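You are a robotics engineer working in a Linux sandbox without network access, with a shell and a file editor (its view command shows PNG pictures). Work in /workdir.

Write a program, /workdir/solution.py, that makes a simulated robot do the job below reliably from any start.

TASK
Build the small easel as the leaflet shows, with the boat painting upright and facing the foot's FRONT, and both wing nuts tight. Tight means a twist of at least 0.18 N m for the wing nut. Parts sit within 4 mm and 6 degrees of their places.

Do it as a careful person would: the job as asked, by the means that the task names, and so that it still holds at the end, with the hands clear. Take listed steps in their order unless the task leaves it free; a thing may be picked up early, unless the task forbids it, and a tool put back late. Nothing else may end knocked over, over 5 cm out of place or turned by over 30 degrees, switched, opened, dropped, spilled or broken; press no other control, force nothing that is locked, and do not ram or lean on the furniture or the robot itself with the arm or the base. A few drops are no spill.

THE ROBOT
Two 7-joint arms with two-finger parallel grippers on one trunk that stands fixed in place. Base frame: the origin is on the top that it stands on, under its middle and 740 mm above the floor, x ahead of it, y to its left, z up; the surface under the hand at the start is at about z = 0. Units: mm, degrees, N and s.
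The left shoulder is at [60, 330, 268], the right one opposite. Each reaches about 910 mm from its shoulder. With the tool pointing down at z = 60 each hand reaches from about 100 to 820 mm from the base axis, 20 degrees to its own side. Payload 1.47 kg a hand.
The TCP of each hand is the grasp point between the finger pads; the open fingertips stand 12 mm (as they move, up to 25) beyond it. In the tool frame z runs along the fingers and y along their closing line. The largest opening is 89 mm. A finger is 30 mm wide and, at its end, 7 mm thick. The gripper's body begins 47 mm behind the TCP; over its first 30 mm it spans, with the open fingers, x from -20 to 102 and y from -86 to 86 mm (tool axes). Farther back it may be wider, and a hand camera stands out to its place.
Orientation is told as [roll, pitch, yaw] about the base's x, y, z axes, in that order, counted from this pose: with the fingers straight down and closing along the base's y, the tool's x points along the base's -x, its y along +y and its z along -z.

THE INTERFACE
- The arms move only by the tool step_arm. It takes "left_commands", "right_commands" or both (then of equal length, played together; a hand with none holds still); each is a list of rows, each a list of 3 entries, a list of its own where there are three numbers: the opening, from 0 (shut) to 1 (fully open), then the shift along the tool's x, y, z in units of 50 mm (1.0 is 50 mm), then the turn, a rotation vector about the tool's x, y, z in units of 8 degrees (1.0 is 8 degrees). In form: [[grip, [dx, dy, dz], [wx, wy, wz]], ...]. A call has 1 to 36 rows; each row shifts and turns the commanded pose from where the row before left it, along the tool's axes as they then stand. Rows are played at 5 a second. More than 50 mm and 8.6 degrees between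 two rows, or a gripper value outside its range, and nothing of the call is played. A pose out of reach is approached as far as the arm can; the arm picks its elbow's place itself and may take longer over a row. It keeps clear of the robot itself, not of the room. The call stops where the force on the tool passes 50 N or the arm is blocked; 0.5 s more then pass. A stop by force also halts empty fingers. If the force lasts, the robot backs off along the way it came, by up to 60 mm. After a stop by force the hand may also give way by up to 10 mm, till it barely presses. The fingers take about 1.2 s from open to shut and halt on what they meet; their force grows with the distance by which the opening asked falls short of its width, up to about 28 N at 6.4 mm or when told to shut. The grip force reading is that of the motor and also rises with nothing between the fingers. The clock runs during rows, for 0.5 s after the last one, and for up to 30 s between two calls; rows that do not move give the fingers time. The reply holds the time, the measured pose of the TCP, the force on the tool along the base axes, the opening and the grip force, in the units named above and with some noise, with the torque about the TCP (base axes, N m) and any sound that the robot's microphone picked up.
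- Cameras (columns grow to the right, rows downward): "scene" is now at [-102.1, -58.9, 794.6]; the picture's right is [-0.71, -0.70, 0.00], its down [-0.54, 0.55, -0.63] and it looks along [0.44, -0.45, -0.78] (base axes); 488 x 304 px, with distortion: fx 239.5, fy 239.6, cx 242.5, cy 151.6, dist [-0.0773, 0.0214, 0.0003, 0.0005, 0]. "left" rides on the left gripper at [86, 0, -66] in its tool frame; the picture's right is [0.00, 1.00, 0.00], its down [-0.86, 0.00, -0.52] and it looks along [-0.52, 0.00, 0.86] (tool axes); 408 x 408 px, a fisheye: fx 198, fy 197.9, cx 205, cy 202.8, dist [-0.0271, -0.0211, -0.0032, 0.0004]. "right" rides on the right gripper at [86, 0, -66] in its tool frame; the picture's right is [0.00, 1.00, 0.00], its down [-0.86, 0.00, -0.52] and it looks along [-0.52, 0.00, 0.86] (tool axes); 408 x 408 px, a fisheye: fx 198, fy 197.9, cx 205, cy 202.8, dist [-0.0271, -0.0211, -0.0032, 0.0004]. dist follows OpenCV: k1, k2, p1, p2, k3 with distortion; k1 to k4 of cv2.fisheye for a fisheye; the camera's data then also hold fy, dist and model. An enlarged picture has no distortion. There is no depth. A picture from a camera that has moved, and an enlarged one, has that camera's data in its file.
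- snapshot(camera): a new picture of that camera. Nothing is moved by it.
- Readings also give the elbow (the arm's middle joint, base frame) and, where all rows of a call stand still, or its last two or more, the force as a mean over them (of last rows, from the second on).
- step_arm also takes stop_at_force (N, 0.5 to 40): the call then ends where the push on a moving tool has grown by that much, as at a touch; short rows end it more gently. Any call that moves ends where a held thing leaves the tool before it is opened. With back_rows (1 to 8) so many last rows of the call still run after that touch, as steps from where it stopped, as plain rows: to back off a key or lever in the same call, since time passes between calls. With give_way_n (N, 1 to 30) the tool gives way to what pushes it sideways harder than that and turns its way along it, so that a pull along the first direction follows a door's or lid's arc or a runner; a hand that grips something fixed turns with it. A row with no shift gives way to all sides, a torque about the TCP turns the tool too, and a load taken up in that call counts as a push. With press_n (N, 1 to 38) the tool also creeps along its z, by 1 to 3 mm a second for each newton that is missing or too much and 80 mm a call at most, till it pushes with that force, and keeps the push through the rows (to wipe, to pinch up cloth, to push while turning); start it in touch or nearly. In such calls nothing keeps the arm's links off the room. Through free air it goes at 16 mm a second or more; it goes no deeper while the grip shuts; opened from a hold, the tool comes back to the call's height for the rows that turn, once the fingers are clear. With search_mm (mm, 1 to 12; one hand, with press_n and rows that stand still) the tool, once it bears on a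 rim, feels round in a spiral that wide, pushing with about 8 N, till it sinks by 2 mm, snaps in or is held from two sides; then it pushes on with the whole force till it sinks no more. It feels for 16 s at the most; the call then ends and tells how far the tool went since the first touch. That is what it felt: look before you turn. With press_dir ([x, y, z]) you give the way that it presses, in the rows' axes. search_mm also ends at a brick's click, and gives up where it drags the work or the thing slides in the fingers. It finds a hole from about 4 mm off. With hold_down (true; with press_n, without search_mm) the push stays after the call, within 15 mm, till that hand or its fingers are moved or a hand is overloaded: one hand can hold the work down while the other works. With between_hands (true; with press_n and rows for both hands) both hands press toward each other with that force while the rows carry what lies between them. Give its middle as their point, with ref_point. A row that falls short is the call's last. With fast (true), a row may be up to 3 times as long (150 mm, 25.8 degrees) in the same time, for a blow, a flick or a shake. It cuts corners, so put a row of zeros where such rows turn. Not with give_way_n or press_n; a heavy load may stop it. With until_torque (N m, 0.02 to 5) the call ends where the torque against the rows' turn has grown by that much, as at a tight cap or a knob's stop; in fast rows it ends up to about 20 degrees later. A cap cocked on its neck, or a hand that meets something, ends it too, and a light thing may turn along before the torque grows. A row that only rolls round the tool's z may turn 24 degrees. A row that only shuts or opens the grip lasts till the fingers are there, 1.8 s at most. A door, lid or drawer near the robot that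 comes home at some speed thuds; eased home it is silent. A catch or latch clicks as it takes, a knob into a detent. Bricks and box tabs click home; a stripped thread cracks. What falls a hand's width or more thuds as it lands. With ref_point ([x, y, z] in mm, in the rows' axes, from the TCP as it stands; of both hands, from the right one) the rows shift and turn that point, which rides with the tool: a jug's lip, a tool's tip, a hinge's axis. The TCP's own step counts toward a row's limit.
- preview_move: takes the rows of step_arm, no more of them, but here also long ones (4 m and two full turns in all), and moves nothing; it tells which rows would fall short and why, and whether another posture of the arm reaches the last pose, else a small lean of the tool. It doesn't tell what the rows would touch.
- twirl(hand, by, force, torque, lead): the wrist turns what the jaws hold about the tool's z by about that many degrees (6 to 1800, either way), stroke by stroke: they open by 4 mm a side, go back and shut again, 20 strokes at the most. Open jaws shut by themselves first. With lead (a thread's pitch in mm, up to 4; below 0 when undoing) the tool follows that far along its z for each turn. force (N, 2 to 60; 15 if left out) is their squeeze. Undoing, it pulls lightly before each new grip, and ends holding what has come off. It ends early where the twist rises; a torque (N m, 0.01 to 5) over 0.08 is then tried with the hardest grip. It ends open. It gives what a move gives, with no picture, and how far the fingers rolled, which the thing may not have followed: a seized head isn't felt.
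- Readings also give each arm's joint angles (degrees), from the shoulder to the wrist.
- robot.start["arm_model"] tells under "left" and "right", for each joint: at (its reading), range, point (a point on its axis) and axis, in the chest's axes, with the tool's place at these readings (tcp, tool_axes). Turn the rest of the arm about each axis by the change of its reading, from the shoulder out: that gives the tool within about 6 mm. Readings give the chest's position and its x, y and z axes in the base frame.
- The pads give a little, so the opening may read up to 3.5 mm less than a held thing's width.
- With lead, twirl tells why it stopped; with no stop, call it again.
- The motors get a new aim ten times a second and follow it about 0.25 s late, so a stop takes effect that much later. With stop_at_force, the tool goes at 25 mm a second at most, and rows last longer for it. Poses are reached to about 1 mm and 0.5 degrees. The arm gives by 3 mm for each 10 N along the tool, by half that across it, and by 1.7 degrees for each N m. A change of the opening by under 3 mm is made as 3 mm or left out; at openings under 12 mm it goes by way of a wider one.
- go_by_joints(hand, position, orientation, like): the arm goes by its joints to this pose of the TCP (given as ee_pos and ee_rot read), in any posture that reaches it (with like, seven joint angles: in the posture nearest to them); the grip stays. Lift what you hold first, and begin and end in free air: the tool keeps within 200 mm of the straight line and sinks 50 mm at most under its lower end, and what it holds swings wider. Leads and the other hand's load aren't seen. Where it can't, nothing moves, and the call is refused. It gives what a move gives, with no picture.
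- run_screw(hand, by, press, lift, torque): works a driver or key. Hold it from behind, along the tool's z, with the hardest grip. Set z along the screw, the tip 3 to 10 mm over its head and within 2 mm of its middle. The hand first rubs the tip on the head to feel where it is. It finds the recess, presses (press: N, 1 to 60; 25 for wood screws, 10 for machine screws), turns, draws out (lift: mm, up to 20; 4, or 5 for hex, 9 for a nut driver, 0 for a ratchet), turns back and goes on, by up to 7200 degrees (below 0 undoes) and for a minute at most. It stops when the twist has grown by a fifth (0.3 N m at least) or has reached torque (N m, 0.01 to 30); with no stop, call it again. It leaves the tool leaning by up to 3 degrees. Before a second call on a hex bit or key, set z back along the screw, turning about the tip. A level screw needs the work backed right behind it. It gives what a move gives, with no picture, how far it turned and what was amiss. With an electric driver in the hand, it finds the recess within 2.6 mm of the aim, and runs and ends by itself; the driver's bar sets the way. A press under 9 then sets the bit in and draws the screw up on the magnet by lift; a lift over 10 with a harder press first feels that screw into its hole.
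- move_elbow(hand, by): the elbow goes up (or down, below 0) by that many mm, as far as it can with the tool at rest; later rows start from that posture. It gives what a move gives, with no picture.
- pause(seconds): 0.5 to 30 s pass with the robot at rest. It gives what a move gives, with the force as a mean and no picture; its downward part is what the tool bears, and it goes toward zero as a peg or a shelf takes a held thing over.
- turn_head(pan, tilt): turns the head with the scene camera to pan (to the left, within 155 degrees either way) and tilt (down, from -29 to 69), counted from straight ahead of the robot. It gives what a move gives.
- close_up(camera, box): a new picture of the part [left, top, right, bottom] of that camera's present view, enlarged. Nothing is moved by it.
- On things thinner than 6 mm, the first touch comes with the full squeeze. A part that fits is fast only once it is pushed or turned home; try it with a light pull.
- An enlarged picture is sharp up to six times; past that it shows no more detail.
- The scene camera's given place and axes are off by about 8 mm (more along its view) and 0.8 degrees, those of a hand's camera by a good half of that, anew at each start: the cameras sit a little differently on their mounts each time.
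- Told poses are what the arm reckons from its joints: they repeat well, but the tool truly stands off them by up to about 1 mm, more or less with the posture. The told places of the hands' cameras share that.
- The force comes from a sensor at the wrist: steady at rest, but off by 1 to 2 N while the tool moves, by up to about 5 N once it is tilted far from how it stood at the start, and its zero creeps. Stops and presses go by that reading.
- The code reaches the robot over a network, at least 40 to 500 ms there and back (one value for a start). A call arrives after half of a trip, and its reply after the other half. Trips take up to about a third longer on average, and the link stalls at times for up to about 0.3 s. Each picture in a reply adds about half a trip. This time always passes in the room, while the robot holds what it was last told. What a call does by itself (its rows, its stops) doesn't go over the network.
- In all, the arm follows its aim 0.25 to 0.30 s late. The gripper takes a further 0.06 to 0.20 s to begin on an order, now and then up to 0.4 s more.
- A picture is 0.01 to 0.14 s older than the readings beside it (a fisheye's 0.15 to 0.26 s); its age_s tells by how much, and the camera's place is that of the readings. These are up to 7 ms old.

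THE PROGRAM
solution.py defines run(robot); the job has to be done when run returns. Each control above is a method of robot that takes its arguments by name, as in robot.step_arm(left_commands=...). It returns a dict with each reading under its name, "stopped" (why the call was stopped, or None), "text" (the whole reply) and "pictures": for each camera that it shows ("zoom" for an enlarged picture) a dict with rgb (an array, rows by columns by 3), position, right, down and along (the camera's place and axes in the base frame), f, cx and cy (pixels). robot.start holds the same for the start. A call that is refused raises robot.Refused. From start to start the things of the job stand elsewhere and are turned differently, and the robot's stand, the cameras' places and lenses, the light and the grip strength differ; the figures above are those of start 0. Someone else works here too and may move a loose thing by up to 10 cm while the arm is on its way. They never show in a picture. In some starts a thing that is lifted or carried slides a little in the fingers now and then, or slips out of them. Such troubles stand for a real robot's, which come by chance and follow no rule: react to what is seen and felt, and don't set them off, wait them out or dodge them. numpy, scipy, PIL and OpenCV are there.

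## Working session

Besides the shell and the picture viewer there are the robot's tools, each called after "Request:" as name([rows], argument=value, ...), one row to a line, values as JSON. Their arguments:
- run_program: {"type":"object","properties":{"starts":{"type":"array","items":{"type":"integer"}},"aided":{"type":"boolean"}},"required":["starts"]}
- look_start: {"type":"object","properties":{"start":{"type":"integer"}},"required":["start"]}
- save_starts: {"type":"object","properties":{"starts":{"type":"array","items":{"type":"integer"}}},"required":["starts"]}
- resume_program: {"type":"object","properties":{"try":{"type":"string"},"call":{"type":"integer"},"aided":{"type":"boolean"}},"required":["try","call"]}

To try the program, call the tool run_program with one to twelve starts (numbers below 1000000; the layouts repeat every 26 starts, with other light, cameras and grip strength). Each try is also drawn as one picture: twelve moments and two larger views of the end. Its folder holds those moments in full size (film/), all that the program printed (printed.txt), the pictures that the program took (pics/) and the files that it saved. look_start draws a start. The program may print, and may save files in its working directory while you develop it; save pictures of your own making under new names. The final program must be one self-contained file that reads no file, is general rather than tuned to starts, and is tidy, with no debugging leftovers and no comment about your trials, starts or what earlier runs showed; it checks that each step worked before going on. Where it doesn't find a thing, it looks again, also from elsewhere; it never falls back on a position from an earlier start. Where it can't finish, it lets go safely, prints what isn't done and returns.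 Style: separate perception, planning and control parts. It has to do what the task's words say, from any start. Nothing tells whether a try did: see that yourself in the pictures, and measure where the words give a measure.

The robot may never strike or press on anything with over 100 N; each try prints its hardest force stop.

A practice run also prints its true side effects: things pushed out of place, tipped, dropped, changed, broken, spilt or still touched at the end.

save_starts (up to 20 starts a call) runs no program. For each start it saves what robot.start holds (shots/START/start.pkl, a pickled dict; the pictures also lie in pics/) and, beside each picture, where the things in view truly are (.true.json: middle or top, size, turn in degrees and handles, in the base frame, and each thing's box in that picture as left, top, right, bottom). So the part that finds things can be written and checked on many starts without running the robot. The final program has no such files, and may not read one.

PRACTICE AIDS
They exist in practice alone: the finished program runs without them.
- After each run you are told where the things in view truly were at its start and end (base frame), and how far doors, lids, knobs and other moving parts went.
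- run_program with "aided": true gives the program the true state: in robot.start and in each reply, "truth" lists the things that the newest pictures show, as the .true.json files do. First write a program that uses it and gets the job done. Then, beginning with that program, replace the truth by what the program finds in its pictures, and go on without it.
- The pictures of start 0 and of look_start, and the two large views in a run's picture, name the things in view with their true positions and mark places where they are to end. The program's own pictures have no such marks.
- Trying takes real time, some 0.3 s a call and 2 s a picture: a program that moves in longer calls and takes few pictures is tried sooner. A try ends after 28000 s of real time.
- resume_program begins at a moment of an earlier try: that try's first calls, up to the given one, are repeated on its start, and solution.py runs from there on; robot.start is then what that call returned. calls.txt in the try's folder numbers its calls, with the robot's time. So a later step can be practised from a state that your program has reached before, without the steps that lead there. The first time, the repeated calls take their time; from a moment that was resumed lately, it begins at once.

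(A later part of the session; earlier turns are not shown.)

```bash
cd /workdir/runs && grep -n -B36 -A3 "SETBACK the upright does not" 046_start136/log.txt | cut -c1-170; echo; grep -n -B30 -A3 "SETBACK the upright does not" 046_start141/log.txt | cut -c1-170
```

```text
27-[203] sight#13 back rail sup 0.96 n 195 [-0.98 -0.13 -0.23  0.01 -0.01 -0.1 ]
28-[209] sight#14 back rail sup 1.00 n 102 [-0.25 -0.05 -0.33 -0.01  0.    0.08]
29-[211] closed 16.0 [ 0.1 -0.1  0. ] [ 0.88  0.06 -0.58  0.09  0.19  0.01]
30-[223] socket#15 foot sup 1.00 n 348 [-0.2   0.27 -0.03  0.13 -0.02  0.03]
31-    [(0.91, 0.346, [0.6, 0.4, -0.2]), (1.0, 0.78, [0.7, 2.5, -3.1]), (1.0, 0.809, [1.1, 3.4, -2.0])]
32-[225] SLID#16 back rail sup 1.00 n 57 [ 0.67 -0.15  2.54 -0.03 -3.07  0.15]
33-[230] down [ 0.01 -0.43  1.33  0.13 -0.17 -0.09] [-0.2 -0.6  0.1] [ 0.12 -0.01  0.  ] True
34-    [(1.0, 0.686, [-0.3, 0.3, -0.1]), (1.0, 0.876, [-0.3, 2.2, 0.3]), (1.0, 0.881, [-0.4, 2.1, 0.1])]
35-[231] SLID#17 back rail sup 1.00 n 60 [-0.31  0.27  2.22  0.03  0.29 -0.05]
36-[236] sight#18 back rail sup 0.98 n 200 [0.17 0.06 0.21 0.02 0.02 0.18]
37-[236] confirm True 0.27 0.18
38-[236] plan upright 1 2.27 42 [ -14.   40.    0.   94.   73.   31. -105.] [-10.   5.   0. 131.  73.  34.  71.]
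39-[243] sight#19 upright sup 0.97 n 310 [ 0.47  1.08 -0.03 -0.    0.    0.04]
40-[249] sight#20 upright sup 0.97 n 148 [-0.63 -0.23 -0.    0.   -0.   -0.01]
41-[251] closed 20.0 [ 0.2 -0.9  0.5] [ 0.86  0.14  0.4  -0.01 -0.19  0.11]
42-[262] socket#21 foot sup 0.95 n 485 [ 0.06 -0.21  0.06  0.04 -0.04  0.02]
43-    [(1.0, 0.809, [-0.0, 0.2, 0.0]), (1.0, 0.805, [-0.1, 0.3, -0.1]), (1.0, 0.84, [-1.1, 0.5, 0.4])]
44-[264] hold#22 upright sup 1.00 n 126 [-0.01  0.17  0.18  0.06  0.01  0.01]
45-[268] down [ 0.69  0.91 20.79  0.19 -0.2   0.1 ] [0.6 0.2 0.5] [-0.05  0.03  0.  ] True
46-[273] down [-0.63 -0.83 22.1  -0.01  0.08 -0.02] [ 0.  -0.2  0.7] [-0.01 -0.01  0.01] True
47-[278] down [ 1.24  0.56 21.84  0.09 -0.06 -0.36] [ 0.6 -0.7  0.6] [0.   0.   0.07] True
48-[283] down [-0.36  2.03 21.84  0.09 -0.06  0.14] [ 0.6 -0.5  0.6] [-0.02 -0.04  0.04] True
49-[288] down [ 1.02 -1.72 21.94  0.09 -0.06  0.14] [ 0.4 -0.5  0.8] [ 0.01 -0.01  0.05] True
50-[293] down [ 0.84  3.3  21.24  0.09  0.01 -0.39] [ 0.5 -0.5  0.5] [ 0.03 -0.01  0.06] True
51-[298] down [-1.83 -0.48 21.64  0.09  0.01  0.11] [ 0.5 -0.6  0.7] [0.01 0.01 0.07] True
52-[303] down [ 2.16 -0.79 21.3  -0.01  0.01  0.11] [ 0.5 -0.5  0.2] [0.03 0.03 0.08] True
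53-[308] down [-0.21  4.17 21.1  -0.01  0.01 -0.39] [ 0.3 -0.6  1.2] [-0.01  0.03  0.07] True
54-resync 1.1 0.11
55-[315] down [-0.91 -3.52 20.84  0.09  0.01 -0.19] [ 0.3 -0.5  0.3] [-0.02  0.    0.05] True
56-[320] down [ 1.6   2.23 20.44  0.09  0.08  0.28] [ 0.2 -0.5  0. ] [0.03 0.02 0.06] True
57-[325] down [-3.27  1.91 19.84  0.09  0.08 -0.22] [ 0.2 -0.4  0.2] [ 0.   -0.01  0.04] True
58-[330] down [ 0.95 -3.56 19.24  0.09  0.08 -0.22] [ 0.4 -0.4  0.5] [ 0.01 -0.01  0.05] True
59-[335] down [-0.7   4.61 18.5  -0.01  0.15  0.25] [ 0.8 -0.8  0.1] [0.04 0.1  0.12] True
60-[340] down [-2.98 -3.09 17.8  -0.01  0.15 -0.25] [ 0.5 -0.6 -0.4] [0.05 0.03 0.09] True
61-[345] down [ 2.39 -0.95 17.3  -0.01  0.15 -0.25] [ 0.6 -0.3  0.5] [0.   0.07 0.08] True
62-Setback: the upright does not go down into its place.
63:[346] SETBACK the upright does not go down into its place None [ 594.3 -359.1  150. ] 20.0
64-Setback: the hand met something.
65-[352] SETBACK the hand met something stopped in row 3 (right hand): the held thing left the tool; the commanded pose is now the measured one [ 749.8 -436.    61.6] 0.0
66-final back rail 8 0.83 1063 [ 0.4 -0.3  0.4 -0.3 -0.   0.1] False

36-[231] hold#18 upright sup 0.77 n 96 [-0.04 -0.13 -0.09 -0.01  0.03  0.01]
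37-[236] sight#19 upright sup 0.89 n 311 [-0.03 -0.57  0.31 -0.09 -0.02  0.26]
38-[236] confirm True 0.82 0.27
39-[236] plan upright 1 3.17 42 [ -28.   37.    0.   97.   62.   50. -117.] [ -19.   12.    0.  129.  -98.  -33. -120.]
40-[243] sight#20 upright sup 0.97 n 309 [ 0.64  0.39 -0.02 -0.    0.    0.02]
41-[249] sight#21 upright sup 0.98 n 153 [ 0.46  0.17 -0.02 -0.01  0.01  0.01]
42-[251] closed 20.0 [-0.7  0.2 -0.2] [ 0.24 -0.18 -0.43  0.07  0.01 -0.07]
43-REFUSED [-22.  14.   0. 112. -61.  -6. -98.] [ -18.    7.    0.  119. -118.  -37.  -94.]
44-[266] socket#22 foot sup 0.96 n 441 [ 0.24  0.14 -0.34 -0.06 -0.11  0.05]
45-    [(1.0, 0.799, [-0.7, -1.0, -0.6]), (1.0, 0.786, [-0.1, -1.8, -0.4]), (1.0, 0.824, [-1.6, -1.5, 0.1])]
46-[268] hold#23 upright sup 1.00 n 124 [-0.72  0.06 -1.04 -0.06 -0.56 -0.01]
47-[272] down [ 0.85 -0.13 20.97  0.06 -0.15 -0.1 ] [-0.9  0.2 -0.3] [ 0.04 -0.15 -0.06] True
48-[277] down [ 0.35 -0.31 21.07  0.06 -0.23  0.33] [-0.7  0.  -0.7] [ 0.06 -0.22 -0.05] True
49-[282] down [ 1.28  0.78 20.97  0.06 -0.15 -0.1 ] [-0.7  0.3 -0.3] [ 0.08 -0.16 -0.05] True
50-[287] down [-0.03  1.7  20.72 -0.04 -0.15 -0.1 ] [-0.5  0.3 -0.3] [ 0.03 -0.14 -0.05] True
51-[292] down [ 0.58 -2.57 21.12 -0.04  0.06  0.41] [-0.5 -0.2 -0.7] [ 0.05 -0.18 -0.03] True
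52-resync 1.1 0.26
53-[299] down [ 1.48  3.74 20.56  0.26 -0.3  -0.64] [-0.5  0.1 -0.6] [ 0.09 -0.14 -0.03] True
54-[304] down [-1.56  0.07 20.61  0.16 -0.3  -0.04] [-0.5 -0.3 -0.5] [ 0.03 -0.12 -0.03] True
55-[309] down [ 1.37 -0.84 20.41  0.16 -0.23 -0.07] [-0.8  0.  -0.3] [ 0.07 -0.1  -0.03] True
56-[314] down [-0.56  4.27 19.97  0.06 -0.3  -0.54] [-0.8 -0.2 -0.5] [ 0.06 -0.09 -0.02] True
57-[319] down [-0.71 -3.08 19.67  0.06 -0.3  -0.14] [-0.6 -0.4 -1. ] [ 0.08 -0.12  0.01] True
58-[324] down [ 2.4   2.73 19.31  0.16 -0.3  -0.14] [-0.6 -0.3 -1.2] [ 0.08 -0.13  0.  ] True
59-[329] down [-1.85  1.46 18.67  0.06 -0.3  -0.64] [-0.6  0.  -1.2] [ 0.08 -0.15 -0.02] True
60-[334] down [ 0.27 -3.41 18.    0.36 -0.01 -0.06] [-0.4 -0.1 -1.2] [ 0.08 -0.13 -0.01] True
61-[339] down [ 0.38  6.31 17.6   0.36 -0.01 -0.06] [-0.7  0.  -1.2] [ 0.06 -0.15 -0.03] True
62-[344] down [-2.28 -2.21 16.8   0.36 -0.01 -0.56] [-0.6 -0.3 -0.7] [ 0.07 -0.11 -0.02] True
63-resync 0.59 0.67
64-[351] down [ 3.17 -1.02 15.28 -0.14  0.13  0.28] [-0.5 -0.2 -1.1] [ 0.06 -0.13 -0.02] True
65-Setback: the upright does not go down into its place.
66:[352] SETBACK the upright does not go down into its place None [ 565.6 -300.1  148.8] 20.0
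67-REFUSED [ -18.   11.   -1.  126. -106.  -33. -111.] [ -21.   -6.   -0.  142.  -62.  -12. -114.]
68-REFUSED [ -21.   -6.   -0.  142.  -62.  -12. -114.] [ -23.  -24.    0.  159.  -19.    9. -118.]
69-[366] put [-0.22  2.32  0.26  0.15  0.    0.15] [-1.8  0.5  3.6]
```

```bash
cd /workdir; ls; wc -l dev/src/*.py solution.py; ls runs | tail -20
```

```text
dev
lst.py
pics
runs
shots
solution.py
start0
    92 dev/src/a_geometry.py
   187 dev/src/b_shapes.py
   292 dev/src/c_catalogue.py
   239 dev/src/d_vision.py
   212 dev/src/e_search.py
   107 dev/src/f_kinematics.py
   472 dev/src/g_planning.py
   141 dev/src/h_control.py
   221 dev/src/i_worker.py
   146 dev/src/i_worker2.py
   290 dev/src/j_job.py
  2486 solution.py
  4885 total
042_start85
042_start90
043_start40
043_start41
044_start40
044_start41
045_start130
045_start131
045_start132
045_start133
045_start134
045_start135
046_start136
046_start137
046_start138
046_start139
046_start140
046_start141
046_start156
046_start161
```

```bash
cd /workdir/dev; cat src/e_search.py
```

```text
# ======================================================================================
# Perception, part 2: finding the things on the table
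# ======================================================================================

def disc(radius):
    return cv2.getStructuringElement(cv2.MORPH_ELLIPSE, (2 * radius + 1, 2 * radius + 1))


def light_cue(tone):
    return tone[..., 0]


def ink_cue(tone):
    """How much darker than the paper round it a pixel is."""
    light = light_cue(tone)
    return np.clip((cv2.morphologyEx(light, cv2.MORPH_CLOSE, np.ones((31, 31), np.uint8)) - light - 0.1) / 0.4, 0, 1)


def grey_edge_cue(tone):
    """How much the lightness changes at a pixel that is away from all colour."""
    spread = cv2.morphologyEx(light_cue(tone), cv2.MORPH_GRADIENT, np.ones((3, 3), np.uint8))
    return np.clip((spread - 0.06) / 0.16, 0, 1) * (1 - cv2.dilate(warmth(tone), np.ones((5, 5), np.uint8)))


@dataclass
class Pattern:
    """Points, in levels of equal height, where a cue should be strong (weight above 0) or absent (below 0)."""

    cue: callable
    points: np.ndarray
    weights: np.ndarray

    @classmethod
    def of(cls, cue, present, absent):
        return cls(cue, np.vstack([present, absent]),
                   np.r_[np.full(len(present), 1 / len(present)), np.full(len(absent), -1 / len(absent))])


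@functools.lru_cache(maxsize=None)
def pattern(kind, rest):
    """How a thing that lies in this way shows on the table map: by its outline or, the leaflet, by its drawings."""
    if kind is LEAFLET:
        points = np.array([(x, 0, z) for x in range(-200, 201, 3) for z in LEAFLET_LINES])
        inked = np.array([any(left <= x <= right for left, right in LEAFLET_LINES[z]) for x, _, z in points])
        return Pattern.of(ink_cue, apply(BOARD, points[inked]), apply(BOARD, points[~inked]))
    covered = np.zeros((340, 340), np.uint8)
    for solid in kind.shape.solids:
        cv2.fillConvexPoly(covered, cv2.convexHull(np.int32(apply(kind.resting(170, 170, 0, rest), solid)[:, 1::-1].round())), 1)
    away = cv2.distanceTransform(1 - covered, cv2.DIST_L2, 3)
    cue, height, near, far = (grey_edge_cue, 24, 12, 26) if kind is CUP else (warmth, 12, 4, 11)
    present, absent = (np.c_[np.argwhere(cells) - 170, np.full(cells.sum(), height)] for cells in (covered > 0, (away > near) & (away < far)))
    return Pattern.of(cue, present, absent)


@dataclass(eq=False)
class Guess:
    """Where a thing may lie, and how well the table map bears that out."""

    kind: Kind
    rest: int
    x: float
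    y: float
    yaw: float
    score: float
    height: float = 0.0

    def thing(self, turned=0.0):
        if self.kind is LEAFLET:
            return Thing(LEAFLET, shift(self.x, self.y) @ turn(Z, self.yaw), ROUGH)
        return Thing(self.kind, shift(z=self.height) @ self.kind.resting(self.x, self.y, self.yaw + turned, self.rest), ROUGH)

    def boxes(self):
        return self.kind.shape.boxes.at(self.thing().pose)

    def overlaps(self, boxes):
        return self.boxes.gaps(boxes).min() < -6


class TableMap:
    """What several views show of a part of the table, laid out as if seen from straight above."""

    CELL = 3.0

    def __init__(self, views, area, screens=()):
        self.views, self.screens = views, screens
        self.grid = np.stack(np.meshgrid(*(np.arange(*span, self.CELL) for span in area[:2]), 0.0, indexing='ij'), -1)[:, :, 0]
        self.cues, self.layers = {}, {}

    def layer(self, cue, height):
        """A cue's mean over the views on a level plane; steep views count most, and screened ones not at all."""
        if cue not in self.cues:
            self.cues[cue] = [cue(tones(view.smooth)) for view in self.views]
        if (cue, height) not in self.layers:
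            points = self.grid + Z * height
            few = points[::4, ::4]
            total, weights = np.zeros((2, *points.shape[:2]))
            for view, picture in zip(self.views, self.cues[cue]):
                pixels = view.project(points).astype(np.float32)
                weight = view.clear(few.reshape(-1, 3), self.screens).reshape(few.shape[:2])
                weight = cv2.erode(weight.astype(np.float32), np.ones((5, 5))) * unit(view.camera[:3, 3] - few)[..., 2] ** 4
                weight = cv2.resize(weight, points.shape[1::-1]) * view.within(pixels)
                total += weight * cv2.remap(picture, pixels, None, cv2.INTER_LINEAR)
                weights += weight
            self.layers[cue, height] = (total / (weights + 1e-4)).astype(np.float32)
        return self.layers[cue, height]

    def table(self):
        """The cells within the outline of the largest light patch, which is the table's top, and those well inside it."""
        light = self.layer(light_cue, 0)
        patches = cv2.morphologyEx(np.uint8(light > np.percentile(light, 93) - 0.27), cv2.MORPH_OPEN, np.ones((5, 5), np.uint8))
        _, labels, sizes, _ = cv2.connectedComponentsWithStats(patches)
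        top = np.uint8(labels == 1 + sizes[1:, cv2.CC_STAT_AREA].argmax())
        outline = cv2.dilate(cv2.fillConvexPoly(0 * top, cv2.convexHull(cv2.findNonZero(top)), 1), disc(4))
        return outline, cv2.erode(cv2.dilate(top, disc(20)), disc(24)) | cv2.erode(outline, disc(30))

    def matches(self, marks, yaw):
        """How well the pattern, turned by this angle, fits at each cell."""
        points = apply(turn(Z, yaw), marks.points)
        cells = np.round(points[:, :2] / self.CELL).astype(int)
        half = np.abs(cells).max(0)
        score = 0
        for height in np.unique(marks.points[:, 2]):
            level = marks.points[:, 2] == height
            kernel = np.zeros(2 * half + 1, np.float32)
            np.add.at(kernel, tuple((cells[level] + half).T), marks.weights[level])
            score = score + cv2.filter2D(self.layer(marks.cue, height), -1, kernel, borderType=cv2.BORDER_CONSTANT)
        return score

    def guesses(self, kind, least, yaws=None):
        """Where a thing of this kind may lie, the likeliest first."""
        size = np.ptp(kind.shape.corners, axis=0).max()
        if yaws is None:
            yaws = np.arange(0, 360 / len(kind.twins), np.clip(900 / size, 4, 30))
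        outline, inland = self.table
        plausible = outline if size > 150 else outline * (0.4 + 0.6 * inland)
        found = []
        for rest in range(len(kind.rests)):
            scores = np.array([self.matches(pattern(kind, rest), yaw) for yaw in yaws])
            best = scores.max(0) * plausible
            for cell in np.argwhere((best > least) & (best == cv2.dilate(best, disc(5)))):
                found.append(Guess(kind, rest, *self.grid[(*cell,)][:2], yaws[scores[(slice(None), *cell)].argmax()], best[(*cell,)]))
        return sorted(found, key=lambda guess: -guess.score)


def in_holder(T):
    return shift(z=8) @ T


def measure(thing, views, scene, spread, yaw_spread=None):
    """Fit a thing that stands on something level; `spread` is how far off it may be."""
    size = np.linalg.norm(np.ptp(thing.kind.shape.corners, axis=0))
    others = scene.around(thing) + ([(PAINTING.shape, in_holder(thing.pose))] if thing.kind is HOLDER else [])
    rise = 0.6 * spread if thing.doubt >= ROUGH else 0.5
    spreads = [spread, spread, rise, 0.15, 0.15, yaw_spread or 100 * spread / size]
    return fit_shape(thing.kind.shape, thing.pose, views, spreads, others=others)


def picture_faces_front(T, views, scene):
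    """Whether the painting's blue side is the one that this pose takes for its front; None if neither is in sight."""
    blues = []
    for side in (-1, 1):
        points = apply(T, list(itertools.product(range(-60, 61, 15), [side * 8.5], range(30, 101, 10))))
        blue = [0.0]
        for view in views:
            pixels = view.project(points)
            seen = view.within(pixels) & (unit(view.camera[:3, 3] - points) @ T[:3, 1] * side > 0.2)
            seen[seen] = view.clear(points[seen], [pair for pair in scene.around() if pair[0] is not PAINTING.shape])
            if seen.sum() > 20:
                blue.append(np.mean(tones(view.sample(pixels[seen]))[:, 1] < -0.2))
        blues.append(max(blue))
    return bool(blues[0] > blues[1]) if abs(blues[0] - blues[1]) > 0.3 else None


def seen_in_place(part, views, scene, least):
    """The pose in which the views show a part in its place on the easel, or None if they do not."""
    kind, seat = part.kind, scene.foot.pose @ part.place
    guesses, spread, slack = [seat], [1.5, 1.5, 1.5, 0.7, 0.7, 1], 0
    if kind is NUT:
        guesses = [shift(z=-THREAD / 2) @ seat @ turn(Z, yaw) for yaw in range(0, 180, 30)]
        spread, slack = [1.5, 1.5, 2.5, 0.3, 0.3, 15], THREAD / 2
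    fit = max((fit_shape(kind.shape, guess, views, spread, others=scene.around(part)) for guess in guesses), key=lambda fit: fit.merit)
    off = np.abs(apply(fit.pose, kind.shape.middle) - apply(guesses[0], kind.shape.middle)) - slack * Z
    backward = kind is PAINTING and picture_faces_front(fit.pose, views, scene) is False
    print('final', kind.name, len(views), round(fit.support, 2), fit.points, pose_twist(inverse(seat) @ fit.pose).round(1), backward)  # DEV
    return fit.pose if fit.support > least and off.max() < 4 and not backward else None


def leaflet_near(thing, views):
    """The leaflet's pose, measured anew round this one; None if the views do not bear it out."""
    x, y, yaw = *thing.pose[:2, 3], bearing(thing.pose[:3, 0])
    found = TableMap(views, box(x - 300, x + 300, y - 300, y + 300, 0, 0)).guesses(LEAFLET, 0.42, yaw + np.arange(-6, 7))
    return found[0].thing().pose if found else None


def recognise(rivals, views, scene):
    """Of the guesses for one spot, the thing that close views bear out best; or None."""
    best, highest = None, 0
    if rivals[0].kind is NUT:
        rivals = [replace(rivals[0], rest=rest) for rest in range(len(NUT.rests))]
    for guess in rivals:
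        for turned in range(0, 360, 45 if guess.kind is NUT else 180):
            thing = guess.thing(turned)
            fit = measure(thing, views, scene, 8, 18 if guess.kind is NUT else None)
            merit = fit.merit + 0.5 * guess.score - 0.08 * (guess.rest > 0)
            if fit.support > guess.kind.least_support and merit > highest:
                best, highest = replace(thing, pose=fit.pose), merit
    print('   recognise', [(g.kind.name, g.rest, round(float(g.score), 2)) for g in rivals][:3], '-> none') if best is None else None  # DEV
    return best
```

```bash
cd /workdir/dev; cat src/i_worker2.py
```

```text
# ======================================================================================
# Control, part 3: looking round for the things
# ======================================================================================

class Scout(Worker):
    """Finds out where everything is, at the start and again after a setback."""

    TALLEST = 275
    AREA = box(-30, 1050, -1150, 450, 0, 0)
    ROUNDS = [(450, 500, -12, (-30, 0, 35, 65)), (210, 480, 10, (80, 35, -10)), (620, 450, 0, (-42, -17, 8, 33, 58))]
    SEARCHES = [((LEAFLET,), 0.3), (WOODEN, 0.35), ((HOLDER,), 0.12), ((PAINTING,), 0), ((NUT,), 0.2), ((CUP,), 0.2)]

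    def __init__(self, robot):
        super().__init__(robot)
        self.parked = self.calibrated = False
        self.overviews = []
        self.portraits = {}
        self.columns = self.planner.trunk[:3]

    def make_room(self):
        """Lift both hands over all that may stand on the table, and park the left arm."""
        for arm, height in ((self.idle, 60), (self.arm, 40)):
            if arm.glide(raised(arm.tool, height), stop_at_force=15):
                raise Setback('a hand met something on its way up')
            if arm is self.idle:
                arm.swing(PARKED)
        self.parked = True

    def survey(self):
        """Look over the table from above, round by round, till nothing is missing."""
        if not self.parked:
            self.make_room()
        self.planner.expect_unknown(0 if self.calibrated else self.TALLEST)
        self.overviews = []
        self.arm.jaws(WIDEST)
        for number, (reach, distance, slant, bearings) in enumerate(self.ROUNDS):
            for way in bearings:
                target = (self.arm.chain.shoulder + apply(turn(Z, way), reach * X)) * [1, 1, 0]
                if self.visit(target, distance, [slant], bearings=way + np.array([180, 160, 200])):
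                    self.overviews += self.pictures()
            if not number:
                self.forget_what_moved()
            for kinds, least in self.SEARCHES:
                self.search(kinds, least)
            if not self.scene.missing():
                break
        if {LEAFLET, FOOT, HOLDER} & set(self.scene.missing()):
            raise Setback('not in sight: ' + ', '.join(kind.name for kind in self.scene.missing()))
        self.planner.expect_unknown(0)
        if not self.calibrated:
            self.calibrate()
        self.refine()

    def portray(self, things):
        """A wide and a close picture from high above the first of the things."""
        if not self.visit(things[0].middle * [1, 1, 0], 460, (-20, 0, 15, -35)):
            return []
        views = self.pictures(np.vstack([apply(thing.pose, thing.kind.shape.corners) for thing in things]))
        self.overviews.append(views[0])
        return views

    def forget_what_moved(self):
        for thing in [thing for thing in self.scene if thing.kind is not LEAFLET and thing.place is None]:
            fit = measure(thing, self.overviews, self.scene, 2.5)
            if fit.support < thing.kind.least_support or apart(fit.pose, thing.pose)[0] > 4:
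                print('doubtful', thing.kind.name, round(fit.support, 2))  # DEV
                fit = measure(thing, self.portray([thing]), self.scene, 5)
                if fit.support > thing.kind.least_support:
                    self.scene.move(thing, fit.pose)
                elif thing.kind is not FOOT or not any(other.place is not None for other in self.scene):
                    self.scene.remove(thing)

    def candidates(self, kinds, least):
        if kinds == [PAINTING]:
            return [Guess(PAINTING, 0, *holder.pose[:2, 3], bearing(holder.pose[:3, 0]), 1.0, 8.0) for holder in self.scene.of_kind(HOLDER)]
        screens = [(thing.kind.shape, thing.pose) for thing in self.scene if thing.middle[2] > 40 or thing.kind is FOOT]
        table = TableMap(self.overviews, self.AREA, screens + [(Shape.of(self.columns), np.eye(4))])
        return sorted((guess for kind in kinds for guess in table.guesses(kind, least)), key=lambda guess: -guess.score)

    def search(self, kinds, least):
        """Look closely at the likeliest spots for those of the kinds that are missing."""
        kinds = [kind for kind in kinds if kind in self.scene.missing()]
        guesses = self.candidates(kinds, least) if kinds else []
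        misses = 0
        while misses < 4:
            taken = self.columns.at(np.eye(4), 20) + self.planner.things(self.scene.of_kind(HOLDER) if kinds == [PAINTING] else ())[1:]
            first = next((guess for guess in guesses if guess.kind in self.scene.missing() and not guess.overlaps(taken)), None)
            if first is None:
                return
            near = [guess for guess in guesses if guess.kind in self.scene.missing() and guess.overlaps(first.boxes)
                    and not guess.overlaps(taken)]
            rivals = [guess for guess in near if guess.score > 0.6 * first.score][:10]
            views = self.portray([guess.thing() for guess in rivals])
            thing = self.identify(rivals, views)
            if thing:
                self.scene.append(thing)
                self.portraits[thing] = views
            else:
                guesses = [guess for guess in guesses if guess not in near]
                misses += 1

    def identify(self, rivals, views):
        if rivals[0].kind is LEAFLET:
            found = leaflet_near(rivals[0].thing(), self.overviews)
            return None if found is None else Thing(LEAFLET, found, ROUGH)
        thing = recognise(rivals, views, self.scene)
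        if thing and thing.kind is PAINTING:
            for side in (0, -1, 1):
                if side and self.visit(thing.middle, 430, (35, 25), bearings=bearing(side * thing.pose[:3, 1]) + np.array([0, -30, 30, -55, 55])):
                    self.overviews += self.pictures()
                in_front = picture_faces_front(thing.pose, self.overviews, self.scene)
                if in_front is not None:
                    return replace(thing, pose=thing.pose @ turn(Z, 0 if in_front else 180))
            return None
        return thing

    def calibrate(self):
        """Find how the camera sits on its mount, by looking at the foot from all round."""
        foot = self.scene.foot
        groups = []
        for slant, distance, count in ((31, 230, 4), (0, 230, 1), (52, 260, 2)):
            for sector in np.arange(count) * 360 / count:
                if self.visit(foot.middle, distance, [slant], bearings=sector + np.linspace(0, 200 / count, 5)):
                    groups.append(self.pictures(apply(foot.pose, FOOT.shape.corners), wide=False))
        found = calibrate(FOOT.shape, foot.pose, groups)
        if found is None:
            raise Setback('the camera could not be checked against the foot')
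        self.arm.mount, foot.pose = found
        foot.doubt = 0.5
        self.calibrated = True

    def refine(self):
        """Measure the newly found things again in their pictures, now with the camera's true place."""
        for view in self.overviews + sum(self.portraits.values(), []):
            view.mount = self.arm.mount
        for thing in [thing for thing in self.scene if thing.doubt >= ROUGH]:
            if thing.kind is LEAFLET:
                found = leaflet_near(thing, self.overviews)
                if found is not None:
                    thing.pose, thing.doubt = found, 5.0
            else:
                lowest = apply(thing.pose, thing.kind.shape.corners)[:, 2].min()
                thing.pose, thing.doubt = raised(level(thing.pose, thing.kind), 8 * (thing.kind is PAINTING) - lowest), 1.5
                thing.pose = measure(thing, self.portraits[thing], self.scene, 7).pose
```

```bash
cd /workdir/dev; cat src/j_job.py
```

```text
# ======================================================================================
# The job: the leaflet's steps
# ======================================================================================

ATTEMPTS = 8
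LAST_ROLL = 85
TIGHT = 0.3
ASIDE = {RAIL: (60, 40, 25), UPRIGHT: (40, 25), LEDGE: (85, 60, 40), PAINTING: (40, 25), CLAMP: (85, 60, 40),
         HEAD_RAIL: (75, 55, 35), NUT: (40, 25), CUP: (40, 25, 15)}
SOCKET_SHAPES = {UPRIGHT: make_upright().shape.drop_edges(lambda x, y, z: z < 160)}


class Builder(Scout):
    """Puts the easel together, part by part."""

    def __init__(self, robot):
        super().__init__(robot)
        self.tight = []

    def sockets(self, kind, place):
        """The built things that a part goes onto, each with the point of it that the part meets first."""
        if kind in (RAIL, UPRIGHT):
            points = along_x((-SPAN, SPAN), 55, 28) if kind is RAIL else [place[:3, 3] + 22 * Z]
            return [(self.scene.foot, np.array(points))]
        if kind in (PAINTING, CUP):
            ledge, = self.scene.built(LEDGE)
            points = along_x((-SPAN, SPAN), -3, 12) if kind is PAINTING else [(place[0, 3], -3, 12)]
            return [(ledge, np.array(points))]
        return [(upright, np.array([(0, 0, 222)])) for upright in self.scene.built(UPRIGHT)
                if kind is not NUT or upright.place[0, 3] == place[0, 3]]

    def aim(self, place, target):
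        """Look at the sockets from both sides, the part in hand, and tell the pose that the part is to take."""
        arm, kind = self.arm, self.held.kind
        sockets = self.sockets(kind, place)
        turned = pose(axes=(inverse(self.scene.foot.pose) @ target)[:3, :3])
        entry = kind.waiting(target) @ self.hold.tool
        obstacles = self.planner.obstacles([self.held])
        spots = [apply(host.pose, point) + box_corners(box(-20, 20, -20, 20, -20, 14)) for host, points in sockets for point in points]
        views = []
        for side in (1, -1):
            for offset, rise in itertools.product(ASIDE[kind], (10, -8)):
                aside = raised(entry, rise) @ shift(y=side * offset)
                way = line(arm.tool, aside)
                if (self.planner.tool_room(way, self.bulk, obstacles).min() > 3
                        and self.planner.can_follow(way, arm.posture, obstacles) is not None):
                    self.glide(aside)
                    views += self.pictures(*spots, wide=False)
                    break
        self.glide(entry)
        views = views or self.pictures(*spots, wide=False)
        for host, points in sockets:
            pivot = pose(apply(host.pose, points).mean(0))
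            shape = SOCKET_SHAPES.get(host.kind, host.kind.shape)
            fit = fit_shape(shape, host.pose, views, [2.5, 2.5, 1, 0.3, 0.3, 0.8], pivot, self.scene.around(host, self.held))
            note('socket', host, fit, views, pivot, shape)  # DEV
            if fit.support < 0.4:
                raise Setback(f'the {host.kind.name} is not where it was')
            host.pose = fit.pose
        seen = np.vstack([apply(host.pose, points) for host, points in sockets])
        meant = np.vstack([apply(np.eye(4) if host.place is None else host.place, points) for host, points in sockets])
        if len(seen) == 2:
            yaw = bearing(seen[1] - seen[0]) - bearing(meant[1] - meant[0])
        else:
            yaw = bearing((sockets[0][0] if kind is not NUT else self.scene.foot).pose[:3, 0])
        frame = pose(seen.mean(0)) @ turn(Z, yaw) @ pose(-meant.mean(0))
        return frame @ place @ turned

    def prepare(self):
        """Move whatever lies awkwardly for the steps to come."""
        for _ in range(8):
            transfer = self.planner.preparation()
            if transfer is None:
                break
            with self.wary_of(transfer):
                self.move(transfer)

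    @contextlib.contextmanager
    def wary_of(self, transfer):
        """If the transfer fails, make the planner a little shy of its grasp."""
        ends = [T @ transfer.grasp.tool for T in (transfer.thing.pose, transfer.target)]
        try:
            yield
        except Setback:
            self.planner.shunned += [(tool, 0.45) for tool in ends]
            raise

    def build_in(self, kind):
        if not self.scene.loose(kind):
            raise Setback(f'no loose {kind.name} is in sight')
        transfer = self.planner.next_fitting(kind)
        if transfer is None or transfer.cost > Planner.AWKWARD:
            self.prepare()
            transfer = self.planner.next_fitting(kind)
        if transfer is None:
            raise Setback(f'the arm has no way to fit the {kind.name}')
        thing, place = transfer.thing, nearest_place(self.scene, kind, transfer.target)
        note('plan', kind.name, transfer.grasp.cost, transfer.cost, transfer.opening, transfer.hover.round(), transfer.entry.round())  # DEV
        with self.wary_of(transfer):
            self.take(transfer)
            self.travel(transfer.entry)
            target = self.aim(place, transfer.target)
            self.measure_hold()
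            idle_torque = self.arm.torque[2]
            self.lower(target)
        if kind is NUT:
            centre = apply(self.arm.aim, inverse(self.hold.tool)[:3, 3] * [1, 0, 1])
            target = pose((*centre[:2], target[2, 3])) @ turn(Z, bearing(thing.pose[:3, 0]))
        thing.pose, thing.place, thing.doubt = target, place, 0.5
        self.held = None
        if kind is NUT:
            self.fasten(thing, idle_torque)
        self.release(42 if kind is NUT else 8)
        self.confirm(thing)

    def lower(self, target):
        """Lower the held part onto its seat; where it lands on a rim instead, feel round in a spiral."""
        arm, kind = self.arm, self.held.kind
        across = unit(arm.tool[:3, 1] * [1, 1, 0])
        height = kind.travel + 4
        self.way_out = [raised(target, kind.travel + 22) @ self.hold.tool, kind.waiting(target) @ self.hold.tool]
        self.glide(self.way_out[0])
        for k in range(16):
            ahead, aside = np.sqrt(k) * np.array([np.cos(2.4 * k), np.sin(2.4 * k)]) * kind.play
            tried = pose(ahead * np.cross(across, Z) + aside * across) @ target @ turn(Z, 0.3 * ((k + 1) % 3 - 1))
            seat = tried @ self.hold.tool
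            arm.hold_at(raised(seat, height))
            stopped = arm.glide(raised(seat, -4), step=5, stop_at_force=6)
            arm.rest()
            self.check_hold()
            left = arm.tool[2, 3] - seat[2, 3]
            note('down', pose_twist(inverse(target) @ self.held.pose), arm.force, arm.torque, bool(stopped))  # DEV
            if left < min(4, kind.travel / 2):
                self.glide(raised(arm.aim, arm.tool[2, 3] - arm.aim[2, 3]))
                self.measure_hold()
                return
            height = left + 4
            self.glide(raised(arm.aim, 4))
        raise Setback(f'the {kind.name} does not go down into its place')

    def fasten(self, nut, idle_torque):
        """Run the gripped nut down its stud, half a turn at a time, and tighten it."""
        for _ in range(24):
            if self.arm.roll > LAST_ROLL - 10:
                self.grip_anew(nut)
            if self.turn_on(nut) and self.tighten(nut, idle_torque):
                self.tight.append(nut)
                return
        raise Setback('a wing nut does not come tight')

    def screw(self, nut, angle):
        """Reckon where a nut is after it was turned clockwise by the angle."""
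        lowest = (self.scene.foot.pose @ nut.place)[2, 3] - THREAD
        nut.pose = raised(nut.pose @ turn(Z, -angle), max(-PITCH * angle / 360, lowest - nut.pose[2, 3]))

    def turn_on(self, nut):
        """Turn the gripped nut as far as the wrist goes; tells whether it came to bear before that."""
        arm = self.arm
        axis, roll = pose(nut.pose[:3, 3]), arm.roll
        angles = np.linspace(0, LAST_ROLL - roll, int((LAST_ROLL - roll) / 8) + 2)[1:]
        stopped = arm.follow([axis @ turn(Z, -angle) @ inverse(axis) @ arm.aim for angle in angles], press_n=3, until_torque=0.07)
        self.screw(nut, arm.roll - roll)
        note('stroke', arm.tool[2, 3] - (nut.pose @ NUT.grasps[0].tool)[2, 3], arm.force, arm.torque, arm.roll, bool(stopped))  # DEV
        return bool(stopped)

    def grip_anew(self, nut):
        """Let go of the nut, turn back by half a turn and grip its wings again, a little higher if the hub was caught."""
        arm = self.arm
        arm.jaws(46)
        upright = pose(nut.pose[:3, 3] + (NUT.grasps[0].tool[2, 3] + 0.8) * Z, TOOL_DOWN)
        tool = upright @ turn(Z, bearing(-X) - bearing(arm.aim[:3, 0]))
        arm.aim = raised(arm.aim, arm.tool[2, 3] - arm.aim[2, 3])
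        if arm.follow([tool @ turn(Z, -angle) for angle in range(0, 181, 20)]):
            raise Setback('the fingers met something beside the wing nut')
        for _ in range(3):
            arm.jaws(0)
            if abs(arm.opening - NUT.grasps[0].width) < 2.5:
                return
            note('hub', arm.opening)  # DEV
            arm.jaws(46)
            nut.pose = raised(nut.pose, 2)
            self.glide(raised(arm.aim, 2))
        raise Setback('the wings of the nut are not between the fingers')

    def tighten(self, nut, idle_torque):
        """Turn the nut on in small steps, pressing down so that the easel stays put; tells whether it came tight."""
        arm = self.arm
        arm.aim, roll, twist = arm.tool, arm.roll, 0
        arm.play([arm.row()] * 6, press_n=10)
        while twist < TIGHT and arm.roll < roll + 60 and not arm.follow([arm.aim @ turn(Z, 2.5)]):
            arm.rest()
            twist = arm.torque[2] - idle_torque
            note('tighten', arm.force, arm.torque, arm.roll, arm.opening)  # DEV
        self.screw(nut, arm.roll - roll)
        arm.aim = raised(arm.aim, arm.tool[2, 3] - arm.aim[2, 3] - 0.3 * arm.force[2])
        self.glide(raised(arm.aim, 3))
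        return twist >= TIGHT

    def refasten(self, nut):
        """Take hold again of a nut that was left slack on its stud, and fasten it."""
        transfer = self.planner.regripping(nut)
        if transfer is None:
            raise Setback('the arm has no way to a slack wing nut')
        self.reach_round(transfer)
        idle_torque = self.arm.torque[2]
        self.arm.jaws(0)
        nut.pose, nut.doubt = pose((*self.arm.aim[:2, 3], nut.pose[2, 3])) @ turn(Z, bearing(self.arm.aim[:3, 0])), 0.5
        self.fasten(nut, idle_torque)
        self.release(42)

    def confirm(self, part):
        """See that a part which was just let go has stayed in its place; if in doubt, look from all round."""
        placed = part.pose
        seen = self.sight(part, self.arm.tool[:3, 3])
        (distance, angle), part.pose = apart(placed, part.pose), placed
        note('confirm', seen, distance, angle)  # DEV
        if not seen or distance > 3:
            self.inspect_easel()

    def inspect_easel(self):
        """Look at the easel from all round, and count as built just those parts that are seen in their places."""
        scene, foot = self.scene, self.scene.foot
        due = [Thing(kind, foot.pose @ place, 0.5, place) for kind in scene.steps_left()[:1] if kind in scene.missing()
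               for place in scene.free_places(kind)]
        built = scene.with_riders(foot)
        corners = np.vstack([apply(part.pose, part.kind.shape.corners) for part in built + due])
        views = []
        self.arm.jaws(WIDEST)
        for way in bearing(foot.pose[:3, 1]) + np.array([45, 135, 225, 315]):
            if self.visit((corners.min(0) + corners.max(0)) / 2, 380, (50, 35), bearings=way + np.array([0, -20, 20])):
                views += self.pictures(corners)
        keep('inspect', views)  # DEV
        fit = measure(foot, views, scene, 4)
        if fit.support < 0.5:
            raise Setback('the easel is not where it was')
        scene.move(foot, level(fit.pose, FOOT))
        astray = []
        for part in [part for part in built if part is not foot] + due:
            seen = seen_in_place(part, views, scene, 0.65 if part in due else 0.35)
            if seen is not None:
                part.pose = seen
                scene += [part] * (part in due)
            elif part in built:
                scene.remove(part)
                astray.append(part.kind.name)
        self.tight = [nut for nut in self.tight if nut.pose[2, 3] < (foot.pose @ nut.place)[2, 3] - THREAD / 2]
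        if astray:
            raise Setback('out of place: ' + ', '.join(astray))

    def slack_nuts(self):
        return [nut for nut in self.scene.built(NUT) if nut not in self.tight]

    def work(self):
        """Do what is left of the job, from whatever state a setback has left."""
        self.free_hand()
        self.survey()
        if len(self.scene.with_riders(self.scene.foot)) > 1 or self.scene.missing():
            self.inspect_easel()
        for nut in self.slack_nuts():
            self.refasten(nut)
        self.prepare()
        for kind in self.scene.steps_left():
            self.build_in(kind)
        self.inspect_easel()
        if self.undone():
            raise Setback('the last look shows work left to do')

    def undone(self):
        return ([f'the {kind.name} is not fitted' for kind in self.scene.steps_left()]
                + ['a wing nut is not tight' for _ in self.slack_nuts()])


def run(robot):
    robot = Spy(robot)  # DEV
    builder = Builder(robot)
    _B[0] = builder  # DEV
    for _ in range(ATTEMPTS):
        try:
            builder.work()
            break
        except (Setback, robot.Refused) as trouble:
            print(f'Setback: {trouble}.')
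            note('SETBACK', trouble, builder.arm.readings['stopped'], builder.arm.tool[:3, 3], builder.arm.opening)  # DEV
    else:
        with contextlib.suppress(Setback, robot.Refused):
            builder.free_hand()
    undone = builder.undone()
    print('Not done: ' + '; '.join(undone) + '.' if undone else 'The easel is built, and both wing nuts are tight.')
```

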